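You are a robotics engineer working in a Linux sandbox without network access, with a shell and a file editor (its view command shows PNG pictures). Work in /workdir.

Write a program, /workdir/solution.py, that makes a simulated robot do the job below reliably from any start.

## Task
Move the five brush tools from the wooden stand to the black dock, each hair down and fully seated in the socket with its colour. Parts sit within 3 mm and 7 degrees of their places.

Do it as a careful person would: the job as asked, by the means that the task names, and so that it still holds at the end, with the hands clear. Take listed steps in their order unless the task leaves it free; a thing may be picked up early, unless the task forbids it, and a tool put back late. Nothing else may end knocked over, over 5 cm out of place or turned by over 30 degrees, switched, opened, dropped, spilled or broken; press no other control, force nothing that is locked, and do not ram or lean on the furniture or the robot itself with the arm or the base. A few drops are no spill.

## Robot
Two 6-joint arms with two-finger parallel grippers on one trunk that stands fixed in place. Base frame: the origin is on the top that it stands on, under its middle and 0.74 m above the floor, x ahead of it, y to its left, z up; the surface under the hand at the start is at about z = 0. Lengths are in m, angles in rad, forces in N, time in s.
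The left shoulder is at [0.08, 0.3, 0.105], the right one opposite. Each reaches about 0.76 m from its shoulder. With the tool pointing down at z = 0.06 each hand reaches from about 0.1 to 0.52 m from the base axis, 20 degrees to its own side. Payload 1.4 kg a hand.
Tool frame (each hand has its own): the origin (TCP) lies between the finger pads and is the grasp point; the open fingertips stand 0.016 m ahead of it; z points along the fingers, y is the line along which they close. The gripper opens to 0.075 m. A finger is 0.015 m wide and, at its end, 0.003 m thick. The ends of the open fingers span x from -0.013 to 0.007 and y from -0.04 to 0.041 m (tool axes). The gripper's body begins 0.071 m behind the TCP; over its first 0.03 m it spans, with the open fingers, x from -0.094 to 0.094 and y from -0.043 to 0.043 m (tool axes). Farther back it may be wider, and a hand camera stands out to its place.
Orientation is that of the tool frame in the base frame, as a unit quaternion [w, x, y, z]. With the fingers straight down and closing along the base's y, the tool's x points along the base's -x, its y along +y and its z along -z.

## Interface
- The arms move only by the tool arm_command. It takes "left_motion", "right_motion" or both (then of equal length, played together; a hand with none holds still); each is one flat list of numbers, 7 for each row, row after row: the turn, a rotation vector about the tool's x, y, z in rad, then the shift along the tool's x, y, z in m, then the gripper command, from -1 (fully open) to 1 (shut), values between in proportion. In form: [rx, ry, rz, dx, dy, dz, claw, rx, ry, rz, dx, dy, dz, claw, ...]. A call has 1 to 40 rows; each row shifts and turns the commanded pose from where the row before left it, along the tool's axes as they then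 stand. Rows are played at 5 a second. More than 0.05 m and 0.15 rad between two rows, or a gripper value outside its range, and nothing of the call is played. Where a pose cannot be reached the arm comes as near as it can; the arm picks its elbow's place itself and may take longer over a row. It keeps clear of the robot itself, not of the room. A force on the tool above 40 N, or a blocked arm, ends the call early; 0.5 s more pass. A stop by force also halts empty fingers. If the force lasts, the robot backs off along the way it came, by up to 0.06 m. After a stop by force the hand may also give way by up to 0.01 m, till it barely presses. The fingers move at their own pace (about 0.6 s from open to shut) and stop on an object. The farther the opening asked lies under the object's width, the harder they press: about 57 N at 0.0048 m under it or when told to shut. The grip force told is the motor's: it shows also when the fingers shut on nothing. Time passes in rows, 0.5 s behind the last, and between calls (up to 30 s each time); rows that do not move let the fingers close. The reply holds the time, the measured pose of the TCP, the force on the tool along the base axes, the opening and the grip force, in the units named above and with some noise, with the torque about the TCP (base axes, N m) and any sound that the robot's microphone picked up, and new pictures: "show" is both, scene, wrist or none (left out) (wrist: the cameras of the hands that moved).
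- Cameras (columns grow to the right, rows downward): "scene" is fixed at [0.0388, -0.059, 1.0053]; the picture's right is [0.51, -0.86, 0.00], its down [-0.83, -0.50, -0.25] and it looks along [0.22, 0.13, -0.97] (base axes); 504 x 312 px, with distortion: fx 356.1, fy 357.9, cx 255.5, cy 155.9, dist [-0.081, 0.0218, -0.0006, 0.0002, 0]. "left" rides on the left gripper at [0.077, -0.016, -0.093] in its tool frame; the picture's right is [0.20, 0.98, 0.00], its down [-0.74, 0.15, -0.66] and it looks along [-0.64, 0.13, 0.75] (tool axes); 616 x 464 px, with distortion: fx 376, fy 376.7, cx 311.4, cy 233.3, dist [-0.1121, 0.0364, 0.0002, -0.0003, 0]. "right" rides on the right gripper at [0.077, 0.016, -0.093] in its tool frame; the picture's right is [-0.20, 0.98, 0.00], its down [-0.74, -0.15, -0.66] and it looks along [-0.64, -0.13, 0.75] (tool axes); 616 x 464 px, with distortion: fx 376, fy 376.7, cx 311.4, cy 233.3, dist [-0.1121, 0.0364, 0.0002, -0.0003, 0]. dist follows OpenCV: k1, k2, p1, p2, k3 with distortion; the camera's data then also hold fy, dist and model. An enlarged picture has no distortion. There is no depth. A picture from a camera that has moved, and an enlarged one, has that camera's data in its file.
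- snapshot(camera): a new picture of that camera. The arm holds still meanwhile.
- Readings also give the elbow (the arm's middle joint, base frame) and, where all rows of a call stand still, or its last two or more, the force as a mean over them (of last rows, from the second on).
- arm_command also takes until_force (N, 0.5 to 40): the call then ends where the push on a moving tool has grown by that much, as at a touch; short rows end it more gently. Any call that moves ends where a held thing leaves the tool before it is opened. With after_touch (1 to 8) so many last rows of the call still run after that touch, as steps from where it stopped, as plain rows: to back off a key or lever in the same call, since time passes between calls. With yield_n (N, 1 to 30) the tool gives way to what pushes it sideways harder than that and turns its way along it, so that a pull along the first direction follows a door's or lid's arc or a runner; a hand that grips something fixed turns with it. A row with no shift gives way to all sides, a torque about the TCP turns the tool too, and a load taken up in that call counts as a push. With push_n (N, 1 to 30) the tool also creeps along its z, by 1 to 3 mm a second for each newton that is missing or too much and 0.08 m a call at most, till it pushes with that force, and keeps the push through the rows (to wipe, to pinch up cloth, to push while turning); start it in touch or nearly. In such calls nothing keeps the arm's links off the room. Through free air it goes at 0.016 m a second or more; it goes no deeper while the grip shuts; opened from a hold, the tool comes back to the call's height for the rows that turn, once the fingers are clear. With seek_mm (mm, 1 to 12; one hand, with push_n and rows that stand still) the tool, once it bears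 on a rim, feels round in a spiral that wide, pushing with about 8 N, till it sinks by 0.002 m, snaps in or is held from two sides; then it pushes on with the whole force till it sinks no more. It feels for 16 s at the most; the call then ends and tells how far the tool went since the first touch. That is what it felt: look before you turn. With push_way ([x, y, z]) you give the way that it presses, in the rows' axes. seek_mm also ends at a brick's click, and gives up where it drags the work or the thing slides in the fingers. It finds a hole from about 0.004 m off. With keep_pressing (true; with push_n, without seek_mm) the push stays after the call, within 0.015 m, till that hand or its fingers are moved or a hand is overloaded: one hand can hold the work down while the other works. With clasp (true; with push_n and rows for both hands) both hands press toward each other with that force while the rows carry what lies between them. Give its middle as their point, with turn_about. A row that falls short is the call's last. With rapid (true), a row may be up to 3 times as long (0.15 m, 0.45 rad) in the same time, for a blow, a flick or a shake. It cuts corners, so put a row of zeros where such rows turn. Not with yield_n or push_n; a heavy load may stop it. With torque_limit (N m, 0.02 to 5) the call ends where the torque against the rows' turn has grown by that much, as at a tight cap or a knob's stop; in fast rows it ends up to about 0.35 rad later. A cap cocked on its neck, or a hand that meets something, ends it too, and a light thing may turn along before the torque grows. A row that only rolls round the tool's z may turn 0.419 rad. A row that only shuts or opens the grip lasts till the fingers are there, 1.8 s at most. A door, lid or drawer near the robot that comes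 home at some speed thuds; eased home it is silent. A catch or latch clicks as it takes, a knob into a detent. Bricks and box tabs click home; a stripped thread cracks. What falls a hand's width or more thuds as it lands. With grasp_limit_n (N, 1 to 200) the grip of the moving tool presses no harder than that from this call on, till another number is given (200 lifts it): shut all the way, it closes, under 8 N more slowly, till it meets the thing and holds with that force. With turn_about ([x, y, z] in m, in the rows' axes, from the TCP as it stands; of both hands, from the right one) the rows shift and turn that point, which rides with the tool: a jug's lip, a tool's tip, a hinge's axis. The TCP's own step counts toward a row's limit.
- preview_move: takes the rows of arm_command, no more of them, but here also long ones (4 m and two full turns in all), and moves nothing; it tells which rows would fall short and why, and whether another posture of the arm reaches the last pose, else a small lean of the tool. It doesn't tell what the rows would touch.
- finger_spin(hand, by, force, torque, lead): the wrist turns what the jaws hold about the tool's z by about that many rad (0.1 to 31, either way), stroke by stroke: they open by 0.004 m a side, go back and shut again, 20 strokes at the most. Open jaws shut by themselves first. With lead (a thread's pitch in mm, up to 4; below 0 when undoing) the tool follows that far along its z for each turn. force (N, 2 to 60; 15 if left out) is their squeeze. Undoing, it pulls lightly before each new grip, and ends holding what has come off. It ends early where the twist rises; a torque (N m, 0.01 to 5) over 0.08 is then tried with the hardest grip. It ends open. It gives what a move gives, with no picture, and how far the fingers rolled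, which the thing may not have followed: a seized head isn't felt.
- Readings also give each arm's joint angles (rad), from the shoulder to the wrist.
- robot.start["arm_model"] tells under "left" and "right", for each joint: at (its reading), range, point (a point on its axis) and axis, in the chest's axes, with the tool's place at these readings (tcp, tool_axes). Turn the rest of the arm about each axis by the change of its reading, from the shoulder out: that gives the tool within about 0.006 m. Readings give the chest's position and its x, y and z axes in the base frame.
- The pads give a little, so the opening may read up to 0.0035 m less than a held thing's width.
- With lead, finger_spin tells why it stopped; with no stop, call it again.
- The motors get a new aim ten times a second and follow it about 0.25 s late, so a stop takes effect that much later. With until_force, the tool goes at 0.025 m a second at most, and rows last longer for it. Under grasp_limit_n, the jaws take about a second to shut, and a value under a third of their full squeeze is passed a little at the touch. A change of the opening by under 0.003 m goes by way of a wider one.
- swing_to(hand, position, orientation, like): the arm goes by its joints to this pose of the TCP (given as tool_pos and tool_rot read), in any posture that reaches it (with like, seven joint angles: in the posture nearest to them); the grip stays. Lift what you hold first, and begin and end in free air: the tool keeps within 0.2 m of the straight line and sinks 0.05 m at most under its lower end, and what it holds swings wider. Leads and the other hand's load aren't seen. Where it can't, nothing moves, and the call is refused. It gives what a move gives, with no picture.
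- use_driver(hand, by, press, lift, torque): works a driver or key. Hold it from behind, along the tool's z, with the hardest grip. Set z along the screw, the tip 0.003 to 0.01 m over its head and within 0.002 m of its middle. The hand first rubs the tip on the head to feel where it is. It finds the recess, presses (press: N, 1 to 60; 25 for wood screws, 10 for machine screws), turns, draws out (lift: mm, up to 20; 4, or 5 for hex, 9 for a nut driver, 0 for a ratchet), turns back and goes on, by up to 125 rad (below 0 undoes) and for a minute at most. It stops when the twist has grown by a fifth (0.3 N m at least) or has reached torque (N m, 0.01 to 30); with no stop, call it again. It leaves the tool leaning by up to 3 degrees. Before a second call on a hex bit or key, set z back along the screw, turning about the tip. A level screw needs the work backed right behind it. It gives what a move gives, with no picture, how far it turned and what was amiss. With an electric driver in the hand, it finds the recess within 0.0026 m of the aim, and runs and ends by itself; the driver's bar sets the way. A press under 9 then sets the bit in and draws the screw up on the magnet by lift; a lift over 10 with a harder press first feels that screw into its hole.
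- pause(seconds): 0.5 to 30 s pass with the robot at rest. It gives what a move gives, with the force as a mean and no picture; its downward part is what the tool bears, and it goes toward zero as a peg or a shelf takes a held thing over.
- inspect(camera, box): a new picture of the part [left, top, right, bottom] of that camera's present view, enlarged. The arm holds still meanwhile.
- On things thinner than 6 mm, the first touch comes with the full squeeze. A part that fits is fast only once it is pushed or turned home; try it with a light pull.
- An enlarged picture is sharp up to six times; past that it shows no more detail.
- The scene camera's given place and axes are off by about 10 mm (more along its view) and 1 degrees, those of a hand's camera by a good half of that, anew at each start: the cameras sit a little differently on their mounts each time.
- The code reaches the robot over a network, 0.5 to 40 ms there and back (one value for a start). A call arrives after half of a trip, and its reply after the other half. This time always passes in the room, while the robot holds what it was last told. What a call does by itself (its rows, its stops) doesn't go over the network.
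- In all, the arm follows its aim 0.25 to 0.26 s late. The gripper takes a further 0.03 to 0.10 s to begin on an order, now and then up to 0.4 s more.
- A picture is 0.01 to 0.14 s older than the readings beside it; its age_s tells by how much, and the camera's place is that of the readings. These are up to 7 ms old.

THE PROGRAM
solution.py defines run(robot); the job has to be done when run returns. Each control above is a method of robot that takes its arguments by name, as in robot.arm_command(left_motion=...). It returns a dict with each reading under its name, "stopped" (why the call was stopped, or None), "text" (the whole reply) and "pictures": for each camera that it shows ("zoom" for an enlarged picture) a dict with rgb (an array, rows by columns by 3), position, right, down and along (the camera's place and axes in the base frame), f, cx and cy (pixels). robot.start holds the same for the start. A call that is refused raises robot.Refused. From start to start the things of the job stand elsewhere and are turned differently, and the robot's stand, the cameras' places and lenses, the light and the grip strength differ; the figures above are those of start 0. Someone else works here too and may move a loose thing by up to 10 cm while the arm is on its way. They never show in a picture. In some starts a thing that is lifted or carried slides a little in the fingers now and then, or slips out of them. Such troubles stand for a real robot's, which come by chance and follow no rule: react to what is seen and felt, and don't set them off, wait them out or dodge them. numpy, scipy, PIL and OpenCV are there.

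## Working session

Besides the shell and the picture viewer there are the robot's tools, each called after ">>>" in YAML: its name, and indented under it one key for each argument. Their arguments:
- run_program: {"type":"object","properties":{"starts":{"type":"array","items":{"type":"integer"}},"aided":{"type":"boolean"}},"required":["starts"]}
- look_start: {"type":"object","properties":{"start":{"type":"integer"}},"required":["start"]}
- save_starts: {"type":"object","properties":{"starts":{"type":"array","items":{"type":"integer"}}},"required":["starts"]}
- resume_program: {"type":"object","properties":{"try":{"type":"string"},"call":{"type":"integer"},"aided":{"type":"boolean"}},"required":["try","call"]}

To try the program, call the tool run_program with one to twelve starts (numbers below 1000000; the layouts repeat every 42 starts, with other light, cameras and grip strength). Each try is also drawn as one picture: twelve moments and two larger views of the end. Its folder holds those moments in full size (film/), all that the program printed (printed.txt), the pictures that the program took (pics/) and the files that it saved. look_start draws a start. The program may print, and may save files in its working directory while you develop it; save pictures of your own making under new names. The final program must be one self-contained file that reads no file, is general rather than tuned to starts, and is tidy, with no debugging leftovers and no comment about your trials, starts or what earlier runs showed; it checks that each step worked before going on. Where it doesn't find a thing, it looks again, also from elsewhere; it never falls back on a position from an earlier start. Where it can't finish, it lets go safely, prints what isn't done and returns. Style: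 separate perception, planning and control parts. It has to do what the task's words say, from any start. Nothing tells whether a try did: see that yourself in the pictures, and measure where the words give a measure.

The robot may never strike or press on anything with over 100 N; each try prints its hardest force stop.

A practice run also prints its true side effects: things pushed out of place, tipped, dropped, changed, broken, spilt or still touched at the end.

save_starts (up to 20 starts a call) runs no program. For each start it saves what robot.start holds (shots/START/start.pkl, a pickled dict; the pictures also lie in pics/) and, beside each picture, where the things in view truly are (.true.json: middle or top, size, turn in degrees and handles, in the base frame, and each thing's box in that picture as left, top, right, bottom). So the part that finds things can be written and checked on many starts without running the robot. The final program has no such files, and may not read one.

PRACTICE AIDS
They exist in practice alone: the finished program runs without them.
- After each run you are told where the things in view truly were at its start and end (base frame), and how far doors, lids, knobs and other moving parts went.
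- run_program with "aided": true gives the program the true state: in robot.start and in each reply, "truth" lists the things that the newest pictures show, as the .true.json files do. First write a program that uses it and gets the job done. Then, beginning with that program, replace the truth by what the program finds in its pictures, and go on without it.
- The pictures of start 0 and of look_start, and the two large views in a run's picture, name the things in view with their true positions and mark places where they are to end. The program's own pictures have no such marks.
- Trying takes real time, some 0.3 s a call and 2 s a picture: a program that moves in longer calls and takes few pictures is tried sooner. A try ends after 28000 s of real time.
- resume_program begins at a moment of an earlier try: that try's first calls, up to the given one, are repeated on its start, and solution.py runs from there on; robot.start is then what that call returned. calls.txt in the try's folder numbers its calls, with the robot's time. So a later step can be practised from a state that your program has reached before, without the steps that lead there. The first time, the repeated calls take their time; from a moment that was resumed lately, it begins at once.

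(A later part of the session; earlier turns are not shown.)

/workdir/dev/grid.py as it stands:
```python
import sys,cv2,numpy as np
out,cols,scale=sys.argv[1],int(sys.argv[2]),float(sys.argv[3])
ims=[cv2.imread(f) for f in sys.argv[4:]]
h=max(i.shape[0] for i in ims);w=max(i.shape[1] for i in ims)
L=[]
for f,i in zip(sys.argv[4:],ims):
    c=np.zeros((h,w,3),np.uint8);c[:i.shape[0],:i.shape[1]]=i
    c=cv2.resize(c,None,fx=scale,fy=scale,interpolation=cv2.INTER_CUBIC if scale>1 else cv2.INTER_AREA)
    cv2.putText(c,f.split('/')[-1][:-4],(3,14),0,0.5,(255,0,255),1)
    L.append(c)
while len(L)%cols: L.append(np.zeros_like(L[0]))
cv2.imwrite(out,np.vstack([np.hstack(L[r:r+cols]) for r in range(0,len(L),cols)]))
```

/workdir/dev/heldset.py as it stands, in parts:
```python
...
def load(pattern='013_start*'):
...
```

```bash
cd /workdir; grep -v "    play\|settled" runs/014_start4/dbg.txt | cut -c1-150 | head -150
```

```text
[0 0] SURVEY stand
[0 0] LOOK_AT left 0
[3 8]   mount 0.95 [-0.1 -0.2 -0.9  1.3  0.5 13.1]
[3 8]   table 0.46 [0.277, 0.265] -124
[3 8] LOOK_AT left 0
[5 11]   table 0.54 [0.292, 0.271] -124
[5 11]   fixture 0.99 171 [ -1.3  -3.4   0.2  -2.1   0.2 -11.7]
[5 11]   blocks {'yellow': (0, 36), 'red': (1, 80), 'green': (2, 60), 'white': (3, 160), 'blue': (4, 136)}
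[5 11]   fixture 0.93 322 [-0.6 -0.   0.  -0.   0.1  0. ]
[5 11]   blocks {'yellow': (0, 36), 'red': (1, 80), 'green': (2, 60), 'white': (3, 160), 'blue': (4, 135)}
[5 11]   fixture 0.94 323 [-0. -0. -0. -0.  0.  0.]
[5 11] SURVEY dock
[5 11] LOOK_AT right 0
[8 21]   mount 0.76 [-0.1 -0.   0.8 -4.   6.2 11.7]
[8 21]   table 0.87 [0.262, -0.101] -90
[8 21] LOOK_AT right 0
[10 24]   mount 0.97 [-0.1 -0.   0.8 -4.   6.2 11.6]
[10 24]   table 0.90 [0.271, -0.095] -90
[10 24]   fixture 0.94 360 [-2.  -1.1  0.7 -6.5  3.9 -9.3]
[10 24]   labels ['red', 'yellow', 'green', 'blue', 'white']
[10 24]   blocks {}
[10 24]   fixture 0.94 360 [-0.1  0.   0.  -0.   0.  -0.1]
[10 24]   blocks {}
[10 24]   fixture 0.94 360 [-0. -0. -0. -0.  0. -0.]
[10 24] MOVE ('red', 'left', 0, 20, 'dock', 0)
[11 32] PICK red
[12 36] SIGHT_BLOCK red
[12 36] SIGHT stand
[13 36]   fixture 0.91 439 [ 0.4  0.1 -0.1  0.3 -0.3  1. ]
[13 36]   block red 1.00 50 [-0.   0.   0.   0.1 -0.  -0.1]
[15 39] SIGHT_BLOCK red
[15 39] SIGHT stand
[16 39]   fixture 0.88 315 [ 0.  -0.2  0.3 -1.  -0.1 -0.2]
[16 39]   block red 0.99 80 [-0.   0.  -0.   0.2  0.  -0.1]
[16 39] GRASP red
[19 44] PLACE
[19 44] THREAD
[20 47] SIGHT dock
[21 47]   held [-0.5  0.3 -0.3 -0.5  0.   0.5] lean 0.5 [([0.263, 0.089, 0.149], 1)]
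[21 47]   fixture 0.92 91 [-0.1 -0.7 -1.6  7.8  5.4  5.2]
[24 52] PUSH_HOME
[24 52] SIGHT dock
[25 52]   held [-0.4  0.5  0.4  0.1 -0.1 -0.1] lean 0.7 [([0.274, 0.029, 0.09], 1)]
[25 52]   fixture 0.79 134 [-0.3 -0.5 -0.   0.7  1.4 -0.1]
[34 63] SIGHT_BLOCK red
[34 63] SIGHT dock
[35 63]   fixture 0.83 267 [-0.1  0.1 -0.1  0.6 -0.4 -0.2]
[35 63]   block red 0.79 62 [-0.1  0.3 -0.3  0.   0.1 -0.2]
[35 63] MOVE ('blue', 'left', 0, 30, 'dock', 3)
[35 63] PICK blue
[36 69] SIGHT_BLOCK blue
[36 69] SIGHT stand
[37 69]   fixture 0.84 243 [-0.6 -0.1  0.2  0.7 -2.3  0.8]
[37 69]   block blue 0.76 42 [ 0.   0.  -4.3 -0.  -0.3 -0.1]
[39 72] SIGHT_BLOCK blue
[39 72] SIGHT stand
[40 72]   fixture 0.68 259 [ 0.7  0.4 -0.5 -0.5  1.6 -0.1]
[40 72]   block blue 0.94 77 [ 0.  -0.  -0.1 -0.2 -0.1  0.1]
[40 72] GRASP blue
[43 79] PLACE
[43 79] THREAD
[44 84] SIGHT dock
[45 84]   held [-0.4 -0.3  0.4  1.5 -0.2  0.9] lean 0.7 [([0.275, -0.09, 0.146], 0)]
[45 84]   fixture 0.47 25 [  1.5  -0.6   0.   20.2  -4.4 -37.7]
[45 84] SETBACK in sight : the dock is not where it was
[45 84] WITHDRAW
[45 84] SURVEY dock
[45 84] LOOK_AT right 0
[48 100]   table 0.93 [0.286, -0.092] -92
[48 100]   fixture 0.90 354 [-1.1  0.2  1.3 -4.9  2.6 -0.7]
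[48 100]   blocks {'red': (0, 0)}
[48 100]   fixture 0.90 354 [-0.  0.  0. -0.  0. -0.]
[48 100]   blocks {'red': (0, 0)}
[48 100]   fixture 0.90 354 [-0. -0. -0. -0.  0. -0.]
[48 100] REFUGE Seat(fixture='dock', index=3, yaw=0.0)
[49 109] PLACE
[49 109] THREAD
[50 116] SIGHT dock
[51 116]   held [-0.1 -3.3 -0.2  0.8  0.2  2.3] lean 3.1 [([0.276, -0.092, 0.146], 3)]
[51 116]   fixture 0.42 39 [  0.9  -1.2   0.7  39.6  -5.7 -39.3]
[51 116] SETBACK in sight : the dock is not where it was
[51 116] WITHDRAW
[51 116] SURVEY dock
[51 116] LOOK_AT right 0
[54 132]   table 0.93 [0.295, -0.089] -91
[54 132]   fixture 0.89 351 [ 0.1 -0.1  0.5 -1.  -2.8  0.1]
[54 132]   blocks {'red': (0, 0)}
[54 132]   fixture 0.89 351 [ 0.  0.  0.  0. -0.  0.]
[54 132]   blocks {'red': (0, 0)}
[54 132]   fixture 0.89 351 [-0. -0.  0.  0. -0.  0.]
[54 132] REFUGE Seat(fixture='stand', index=1, yaw=np.float64(3.141592653589793))
[55 141] PLACE
[55 141] THREAD
[56 144] SIGHT stand
[57 144]   held [-0.1 -3.  -0.1  1.1  0.2  1.9] lean 4.7 [([0.293, 0.219, 0.15], 6)]
[57 144]   fixture 0.91 129 [-0.3 -0.3  0.3  0.4 -1.1 -1.5]
[59 148] PUSH_HOME
[59 148] SIGHT stand
[60 148]   held [ 0.1  0.2 -0.1 -0.4  0.1  0.7] lean 0.2 [([0.324, 0.262, 0.089], 1)]
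[60 148]   fixture 0.96 112 [-0.   0.2 -0.2  0.1 -0.2 -0.1]
[64 154] SIGHT_BLOCK blue
[64 154] SIGHT stand
[65 154]   fixture 0.97 196 [ 0.1 -0.  -0.1  0.3 -0.   0.1]
[65 154]   block blue 1.00 80 [-0.2  0.1  0.5  0.   0.1 -0.3]
[65 154] MOVE ('yellow', 'left', 1, 20, 'dock', 1)
[65 154] PICK yellow
[66 158] SIGHT_BLOCK yellow
[66 158] SIGHT stand
[67 158]   fixture 0.81 244 [ 0.3  0.4 -0.7 -2.  -1.1 -1.3]
[67 158]   block yellow 0.99 52 [ 0.   0.  -0.2 -0.4 -0.2 -0.1]
[69 161] SIGHT_BLOCK yellow
[69 161] SIGHT stand
[70 161]   fixture 0.92 245 [-0.6  0.1  0.7  0.8  1.2 -0.8]
[70 161]   block yellow 0.98 80 [-0.  -0.  -0.2  0.   0.1 -0.1]
[70 161] GRASP yellow
[74 167] PLACE
[74 167] THREAD
[75 170] SIGHT dock
[76 170]   held [-0.5  0.8 -0.2 -0.6  0.3  0.2] lean 0.2 [([0.218, -0.029, 0.15], 1)]
[76 170]   fixture 0.93 360 [-0.2 -0.5  0.6  1.9  0.2  2.5]
[79 176] PUSH_HOME
[79 176] SIGHT dock
[80 176]   held [ 0.2 -0.7 -0.5  1.3 -0.4 -1.4] lean 0.5 [([0.274, -0.031, 0.087], 1)]
[80 176]   fixture 0.88 394 [ 0.1 -0.2 -0.  -0.2  0.4  0.4]
[86 183] SIGHT_BLOCK yellow
[86 183] SIGHT dock
[87 183]   fixture 0.83 419 [ 0.1  0.  -0.2  0.  -0.6 -0.2]
[87 183]   block yellow 0.99 80 [-0.5 -0.3 -0.3 -0.3  0.6 -0.3]
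[87 183] MOVE ('blue', 'left', 1, 40, 'dock', 3)
[87 183] PICK blue
[88 187] SIGHT_BLOCK blue
[88 187] SIGHT stand
[89 187]   fixture 0.88 306 [-0.6  0.4  0.2 -0.  -0.   0.5]
[89 187]   block blue 0.97 56 [ 0.  -0.   0.6 -0.6 -0.1 -0.1]
[91 190] SIGHT_BLOCK blue
[91 190] SIGHT stand
[92 190]   fixture 0.70 187 [ 0.3 -0.   0.2 -0.4  0.6 -0.1]
[92 190]   block blue 0.74 70 [ 0.  -0.  -0.3 -0.7  0.  -0.1]
[92 190] GRASP blue
[96 197] PLACE
[96 197] THREAD
[97 201] SIGHT dock
[98 201]   held [ 0.1 -2.7 -0.1  1.7  0.1  1.4] lean 6.7 [([0.219, -0.144, 0.145], 7)]
[98 201]   fixture 0.87 327 [-0.6 -0.9  0.3  0.6 -0.7  2.2]
[101 207] PUSH_HOME
[101 207] SIGHT dock
[102 207]   held [-0.5  1.  -0.2 -0.3 -0.2  0.4] lean 1.2 [([0.275, -0.148, 0.088], 0)]
[102 207]   fixture 0.89 394 [ 0.3 -0.1 -0.3 -0.6  0.3  0.2]
[108 214] SIGHT_BLOCK blue
[108 214] SIGHT dock
```

```bash
cd /workdir; grep -v "    play\|settled" runs/014_start4/dbg.txt | cut -c1-150 | tail -n +151 | grep -n "SETBACK\|MOVE\|REFUGE\|STOPPED\|SOUND\|held\|SURVEY" ; grep "^\[2[5-9] \|^\[3[0-4] " runs/014_start4/dbg.txt | cut -c1-150
```

```text
3:[109 214] MOVE ('white', 'left', 0, 40, 'dock', 4)
17:[120 234]   held [ 0.2  4.8 -0.1  0.4 -0.1 -0.3] lean 1.6 [([0.279, -0.16, 0.168], 3)]
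21:[126 243]   held [ 0.3 -2.1 -0.2 -3.3 -0.1  2.6] lean 1.5 [([0.274, -0.203, 0.084], 2)]
23:[126 243] SETBACK in sight : the dock is not where it was
25:[127 247] SURVEY dock
33:[130 260] REFUGE Seat(fixture='dock', index=4, yaw=0.0)
37:[133 274]   held [-0.2  1.2  0.2  4.3  0.3 -2.5] lean 3.6 [([0.28, -0.16, 0.168], 3)]
41:[140 282]   held [ 0.1  0.1 -0.1 -5.5 -0.   5. ] lean 0.4 [([0.273, -0.201, 0.084], 2)]
43:[140 282] SETBACK in sight : the dock is not where it was
45:[141 286] SURVEY dock
53:[144 299] REFUGE Seat(fixture='stand', index=0, yaw=np.float64(3.4033920413889427))
57:[147 313]   held [-0.4  1.4  0.1  5.1  0.  -4.6] lean 5.3 [([0.339, 0.27, 0.151], 6)]
61:[152 319]   held [ 0.4 -2.3 -0.2 -2.1  0.1  1.2] lean 2.2 [([0.363, 0.329, 0.087], 0)]
67:[161 328] MOVE ('white', 'left', 0, 20, 'dock', 2)
81:[173 347]   held [-0.   1.9 -0.3 -0.7  0.2  0.2] lean 0.9 [([0.276, -0.03, 0.175], 2)]
83:[173 347] SETBACK in sight : the dock is not where it was
85:[173 347] SURVEY dock
93:[176 363] REFUGE Seat(fixture='stand', index=0, yaw=np.float64(3.141592653589793))
97:[179 375]   held [ 0.  -0.3  0.1  0.7 -0.1 -0.6] lean 1.7 [([0.335, 0.276, 0.146], 2)]
101:[183 380]   held [-0.2 -0.7 -0.2 -0.4  0.2  0. ] lean 2.2 [([0.366, 0.324, 0.082], 2)]
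107:[190 387] MOVE ('white', 'left', 1, 25, 'dock', 2)
121:[205 408]   held [-0.4  0.9 -0.2 -0.2  0.1  0.5] lean 1.4 [([0.219, -0.087, 0.133], 1)]
125:[208 412]   held [-0.2 -1.8 -0.1 -0.2  0.1 -0.3] lean 1.6 [([0.275, -0.09, 0.087], 0)]
131:[216 420] MOVE ('white', 'right', 0, 20, 'dock', 4)
140:[222 438] SETBACK in sight : the dock is not where it was
142:[223 441] SURVEY dock
150:[225 445] MOVE ('white', 'right', 1, 20, 'dock', 4)
163:[235 465] SOUND ['heard: thud']
164:[235 465] SETBACK in play : the white brush has slipped out of the fingers
166:[235 465] MOVE ('green', 'left', 1, 25, 'dock', 2)
167:[236 467] STOPPED stopped in row 1 (right hand): the held thing left the tool; the commanded pose is now the measured one
168:[236 467] SETBACK in follow : stopped in row 1 (right hand): the held thing left the tool; the commanded pose is now the measured one
170:[236 467] MOVE ('green', 'left', 1, 25, 'dock', 2)
184:[248 485]   held [-0.3  0.   0.1 -0.5  0.1  0.1] lean 3.2 [([0.22, -0.085, 0.15], 3)]
188:[251 490]   held [ 0.2 -0.8  0.2  1.1 -0.5 -1.7] lean 0.5 [([0.275, -0.089, 0.087], 0)]
194:[259 497] MOVE None
195:[259 497] SURVEY stand
217:[266 526] SURVEY dock
232:[272 545] MOVE None
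[25 52]   held [-0.4  0.5  0.4  0.1 -0.1 -0.1] lean 0.7 [([0.274, 0.029, 0.09], 1)]
[25 52]   fixture 0.79 134 [-0.3 -0.5 -0.   0.7  1.4 -0.1]
[26 55]     play l 1 z 0.1222 lag [-0.   0.2  0.1 -0.3  1.  -0.1] [-1.6, 0.9, -1.5] 0.027 
[27 56]     play l 1 z 0.1223 lag [-0.   0.2  0.   0.9  0.7  0.4] [-0.6, -0.1, -1.5] 0.027 
[28 57]     play l 1 z 0.1223 lag [-0.1  0.3  0.2  1.3  0.4  0.7] [-0.3, 0.1, -0.1] 0.027 
[29 57]     play l 1 z 0.1206 lag [ 0.1  0.3 -0.2  0.2  0.6 -0.6] [0.4, -0.3, -0.6] 0.027 
[30 58]     play l 1 z 0.1212 lag [-0.1  0.3 -0.2 -0.2  0.7 -1. ] [-0.4, 0.1, 0.1] 0.027 
[30 58]   settled [-0.6  0.1 -0.7] 0.2
[31 60]     play l 5 z 0.1041 lag [-0.2  0.  -0.2  0.6 -0.4  0.9] [1.1, -0.8, 3.5] 0.027 {'until_force': 15.0}
[32 60]     play l 1 z 0.1041 lag [ 0.   0.   0.   0.  -0.5  0. ] [-1.1, 0.8, -0.8] 0.027 
[33 62]     play l 3 z 0.1042 lag [ 0.   0.   0.  -0.1 -0.5  0.1] [0.1, 0.0, -0.2] 0.039 
[34 63]     play l 3 z 0.1325 lag [-0.   0.   0.   0.1  0.1 -1.5] [-0.3, -0.1, 0.0] 0.039 
[34 63] SIGHT_BLOCK red
[34 63] SIGHT dock
```

View /workdir/runs/014_start4/film.png

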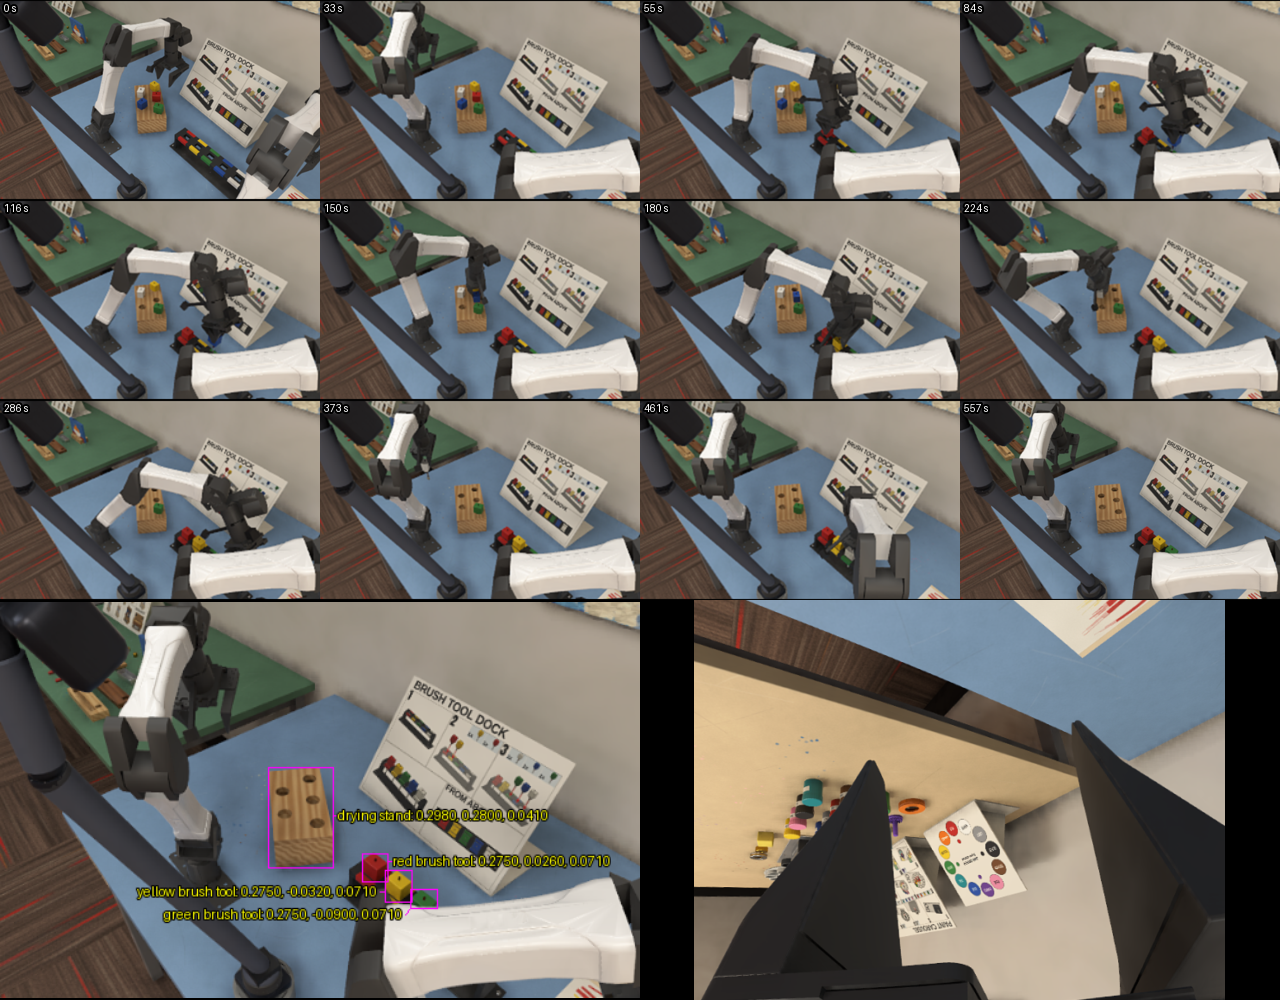

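```bash
cd /workdir/runs/014_start4; grep "^\[23[0-6] " dbg.txt | cut -c1-170; python3 - <<'E'
import pickle
R=pickle.load(open('rec.pkl','rb'));print(R[235][2]['text'][:700]);print(len(R[235][1]['right_motion'])//7)
for n in range(235,len(R)):
    t=[x for x in R[n][2].get('truth',[]) if x['name'].startswith('white')]
    if t: print(n,t)
E
python3 ../../dev/grid.py /workdir/tmp/g.png 3 0.85 o045.jpg o126.jpg o173.jpg o222.jpg o040.jpg $(ls o*.jpg | tail -1)
```

```text
[230 457]   fixture 0.89 481 [ 0.  -0.1  0.1  0.5 -1.  -0.2]
[230 457]   block white 0.96 79 [ 0.  -0.  -0.1  0.1 -0.  -0. ]
[230 457] GRASP white
[231 459]     play r 2 z 0.1034 lag [ 0.2 -0.1 -0.1 -1.1 -0.3 -0.5] [0.2, 0.4, -0.3] 0.0481 {'until_force': 15.0}
[232 460]     play r 1 z 0.1040 lag [ 0.2 -0.1 -0.1 -1.1 -0.4 -0.2] [0.1, 0.4, -0.8] 0.0481 
[232 460]   settled [-0.4 -0.2  0. ] 0.1
[233 461]     play r 3 z 0.1042 lag [ 0.1  0.   0.  -1.1  0.7 -0. ] [-0.8, -0.2, 0.6] 0.035 
[234 463]     play r 7 z 0.1788 lag [-0.1  0.1 -0.1 -1.6  0.3 -0.9] [-0.6, -1.0, -1.6] 0.035 
[234 463] PLACE
[234 463] THREAD
[235 465] SOUND ['heard: thud']
[235 465] SETBACK in play : the white brush has slipped out of the fingers
[235 465] WITHDRAW
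[235 465] MOVE ('green', 'left', 1, 25, 'dock', 2)
[236 467] STOPPED stopped in row 1 (right hand): the held thing left the tool; the commanded pose is now the measured one
[236 467]     play r 10 z 0.1843 lag [0. 0. 0. 0. 0. 0.] [-0.2, 1.6, -0.3] 0.0 
[236 467] SETBACK in follow : stopped in row 1 (right hand): the held thing left the tool; the commanded pose is now the measured one
[236 467] WITHDRAW
[236 467] MOVE ('green', 'left', 1, 25, 'dock', 2)
t: 465.3
left_tool_pos: [0.1928, 0.4161, 0.2464]
left_tool_rot: [0.189, -0.361, 0.911, 0.062]
left_wrist_force: [0.2, -0.5, -0.2]
left_wrist_torque: [-0.01, -0.01, 0.02]
left_opening: 0.0469
left_grip_force: 0.0
left_joint angles: [-0.742, -0.421, 0.0, 1.649, 1.513, 1.552, 0.016]
left_elbow: [-0.0049, 0.2408, 0.346]
right_tool_pos: [0.2232, -0.2136, 0.1819]
right_tool_rot: [0.148, -0.014, 0.989, -0.022]
right_wrist_force: [0.3, -0.3, 0.9]
right_wrist_torque: [0.01, 0.03, 0.01]
right_opening: 0.0
right_grip_force: 37.7
right_joint angles: [0.545, -0.368, 0.0, 1.881, 1.393, 1.759, 0.492]
right_elbow: [-0.0039, -0.3389, 0.3511]
right joints allow a turn about the tool's z of: [1.571, -2.793]
ch
8
235 [{'name': 'white brush tool', 'centre': [0.222, -0.206, 0.059], 'size': [0.036, 0.028, 0.104], 'yaw': -90.0, 'tilt': 0, 'foot_top_z': [0.007, 0.111]}]
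236 [{'name': 'white brush tool', 'centre': [0.157, -0.296, 0.018], 'size': [0.036, 0.028, 0.104], 'yaw': -49.0, 'tilt': 90, 'foot_top_z': [0.0, 0.036]}]
237 [{'name': 'white brush tool', 'centre': [0.157, -0.296, 0.018], 'size': [0.036, 0.028, 0.104], 'yaw': -49.0, 'tilt': 90, 'foot_top_z': [0.0, 0.036]}]
238 [{'name': 'white brush tool', 'centre': [0.157, -0.296, 0.018], 'size': [0.036, 0.028, 0.104], 'yaw': -49.0, 'tilt': 90, 'foot_top_z': [0.0, 0.036]}]
239 [{'name': 'white brush tool', 'centre': [0.157, -0.296, 0.018], 'size': [0.036, 0.028, 0.104], 'yaw': -49.0, 'tilt': 90, 'foot_top_z': [0.0, 0.036]}]
240 [{'name': 'white brush tool', 'centre': [0.157, -0.296, 0.018], 'size': [0.036, 0.028, 0.104], 'yaw': -49.0, 'tilt': 90, 'foot_top_z': [0.0, 0.036]}]
241 [{'name': 'white brush tool', 'centre': [0.157, -0.296, 0.018], 'size': [0.036, 0.028, 0.104], 'yaw': -49.0, 'tilt': 90, 'foot_top_z': [0.0, 0.036]}]
242 [{'name': 'white brush tool', 'centre': [0.157, -0.296, 0.018], 'size': [0.036, 0.028, 0.104], 'yaw': -49.0, 'tilt': 90, 'foot_top_z': [0.0, 0.036]}]
243 [{'name': 'white brush tool', 'centre': [0.157, -0.296, 0.018], 'size': [0.036, 0.028, 0.104], 'yaw': -49.0, 'tilt': 90, 'foot_top_z': [0.0, 0.036]}]
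244 [{'name': 'white brush tool', 'centre': [0.157, -0.296, 0.018], 'size': [0.036, 0.028, 0.104], 'yaw': -49.0, 'tilt': 90, 'foot_top_z': [0.0, 0.036]}]
245 [{'name': 'white brush tool', 'centre': [0.157, -0.296, 0.018], 'size': [0.036, 0.028, 0.104], 'yaw': -49.0, 'tilt': 90, 'foot_top_z': [0.0, 0.036]}]
246 [{'name': 'white brush tool', 'centre': [0.157, -0.296, 0.018], 'size': [0.036, 0.028, 0.104], 'yaw': -49.0, 'tilt': 90, 'foot_top_z': [0.0, 0.036]}]
247 [{'name': 'white brush tool', 'centre': [0.157, -0.296, 0.018], 'size': [0.036, 0.028, 0.104], 'yaw': -49.0, 'tilt': 90, 'foot_top_z': [0.0, 0.036]}]
248 [{'name': 'white brush tool', 'centre': [0.157, -0.296, 0.018], 'size': [0.036, 0.028, 0.104], 'yaw': -49.0, 'tilt': 90, 'foot_top_z': [0.0, 0.036]}]
249 [{'name': 'white brush tool', 'centre': [0.157, -0.296, 0.018], 'size': [0.036, 0.028, 0.104], 'yaw': -49.0, 'tilt': 90, 'foot_top_z': [0.0, 0.036]}]
250 [{'name': 'white brush tool', 'centre': [0.157, -0.296, 0.018], 'size': [0.036, 0.028, 0.104], 'yaw': -49.0, 'tilt': 90, 'foot_top_z': [0.0, 0.036]}]
251 [{'name': 'white brush tool', 'centre': [0.157, -0.296, 0.018], 'size': [0.036, 0.028, 0.104], 'yaw': -49.0, 'tilt': 90, 'foot_top_z': [0.0, 0.036]}]
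252 [{'name': 'white brush tool', 'centre': [0.157, -0.296, 0.018], 'size': [0.036, 0.028, 0.104], 'yaw': -49.0, 'tilt': 90, 'foot_top_z': [0.0, 0.036]}]
253 [{'name': 'white brush tool', 'centre': [0.157, -0.296, 0.018], 'size': [0.036, 0.028, 0.104], 'yaw': -49.0, 'tilt': 90, 'foot_top_z': [0.0, 0.036]}]
254 [{'name': 'white brush tool', 'centre': [0.157, -0.296, 0.018], 'size': [0.036, 0.028, 0.104], 'yaw': -49.0, 'tilt': 90, 'foot_top_z': [0.0, 0.036]}]
255 [{'name': 'white brush tool', 'centre': [0.157, -0.296, 0.018], 'size': [0.036, 0.028, 0.104], 'yaw': -49.0, 'tilt': 90, 'foot_top_z': [0.0, 0.036]}]
256 [{'name': 'white brush tool', 'centre': [0.157, -0.296, 0.018], 'size': [0.036, 0.028, 0.104], 'yaw': -49.0, 'tilt': 90, 'foot_top_z': [0.0, 0.036]}]
257 [{'name': 'white brush tool', 'centre': [0.157, -0.296, 0.018], 'size': [0.036, 0.028, 0.104], 'yaw': -49.0, 'tilt': 90, 'foot_top_z': [0.0, 0.036]}]
258 [{'name': 'white brush tool', 'centre': [0.157, -0.296, 0.018], 'size': [0.036, 0.028, 0.104], 'yaw': -49.0, 'tilt': 90, 'foot_top_z': [0.0, 0.036]}]
259 [{'name': 'white brush tool', 'centre': [0.157, -0.296, 0.018], 'size': [0.036, 0.028, 0.104], 'yaw': -49.0, 'tilt': 90, 'foot_top_z': [0.0, 0.036]}]
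260 [{'name': 'white brush tool', 'centre': [0.157, -0.296, 0.018], 'size': [0.036, 0.028, 0.104], 'yaw': -49.0, 'tilt': 90, 'foot_top_z': [0.0, 0.036]}]
261 [{'name': 'white brush tool', 'centre': [0.157, -0.296, 0.018], 'size': [0.036, 0.028, 0.104], 'yaw': -49.0, 'tilt': 90, 'foot_top_z': [0.0, 0.036]}]
262 [{'name': 'white brush tool', 'centre': [0.157, -0.296, 0.018], 'size': [0.036, 0.028, 0.104], 'yaw': -49.0, 'tilt': 90, 'foot_top_z': [0.0, 0.036]}]
263 [{'name': 'white brush tool', 'centre': [0.157, -0.296, 0.018], 'size': [0.036, 0.028, 0.104], 'yaw': -49.0, 'tilt': 90, 'foot_top_z': [0.0, 0.036]}]
264 [{'name': 'white brush tool', 'centre': [0.157, -0.296, 0.018], 'size': [0.036, 0.028, 0.104], 'yaw': -49.0, 'tilt': 90, 'foot_top_z': [0.0, 0.036]}]
265 [{'name': 'white brush tool', 'centre': [0.157, -0.296, 0.018], 'size': [0.036, 0.028, 0.104], 'yaw': -49.0, 'tilt': 90, 'foot_top_z': [0.0, 0.036]}]
266 [{'name': 'white brush tool', 'centre': [0.157, -0.296, 0.018], 'size': [0.036, 0.028, 0.104], 'yaw': -49.0, 'tilt': 90, 'foot_top_z': [0.0, 0.036]}]
267 [{'name': 'white brush tool', 'centre': [0.157, -0.296, 0.018], 'size': [0.036, 0.028, 0.104], 'yaw': -49.0, 'tilt': 90, 'foot_top_z': [0.0, 0.036]}]
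268 [{'name': 'white brush tool', 'centre': [0.157, -0.296, 0.018], 'size': [0.036, 0.028, 0.104], 'yaw': -49.0, 'tilt': 90, 'foot_top_z': [0.0, 0.036]}]
269 [{'name': 'white brush tool', 'centre': [0.157, -0.296, 0.018], 'size': [0.036, 0.028, 0.104], 'yaw': -49.0, 'tilt': 90, 'foot_top_z': [0.0, 0.036]}]
270 [{'name': 'white brush tool', 'centre': [0.157, -0.296, 0.018], 'size': [0.036, 0.028, 0.104], 'yaw': -49.0, 'tilt': 90, 'foot_top_z': [0.0, 0.036]}]
271 [{'name': 'white brush tool', 'centre': [0.157, -0.296, 0.018], 'size': [0.036, 0.028, 0.104], 'yaw': -49.0, 'tilt': 90, 'foot_top_z': [0.0, 0.036]}]
272 [{'name': 'white brush tool', 'centre': [0.157, -0.296, 0.018], 'size': [0.036, 0.028, 0.104], 'yaw': -49.0, 'tilt': 90, 'foot_top_z': [0.0, 0.036]}]
273 [{'name': 'white brush tool', 'centre': [0.157, -0.296, 0.018], 'size': [0.036, 0.028, 0.104], 'yaw': -49.0, 'tilt': 90, 'foot_top_z': [0.0, 0.036]}]
274 [{'name': 'white brush tool', 'centre': [0.157, -0.296, 0.018], 'size': [0.036, 0.028, 0.104], 'yaw': -49.0, 'tilt': 90, 'foot_top_z': [0.0, 0.036]}]
```

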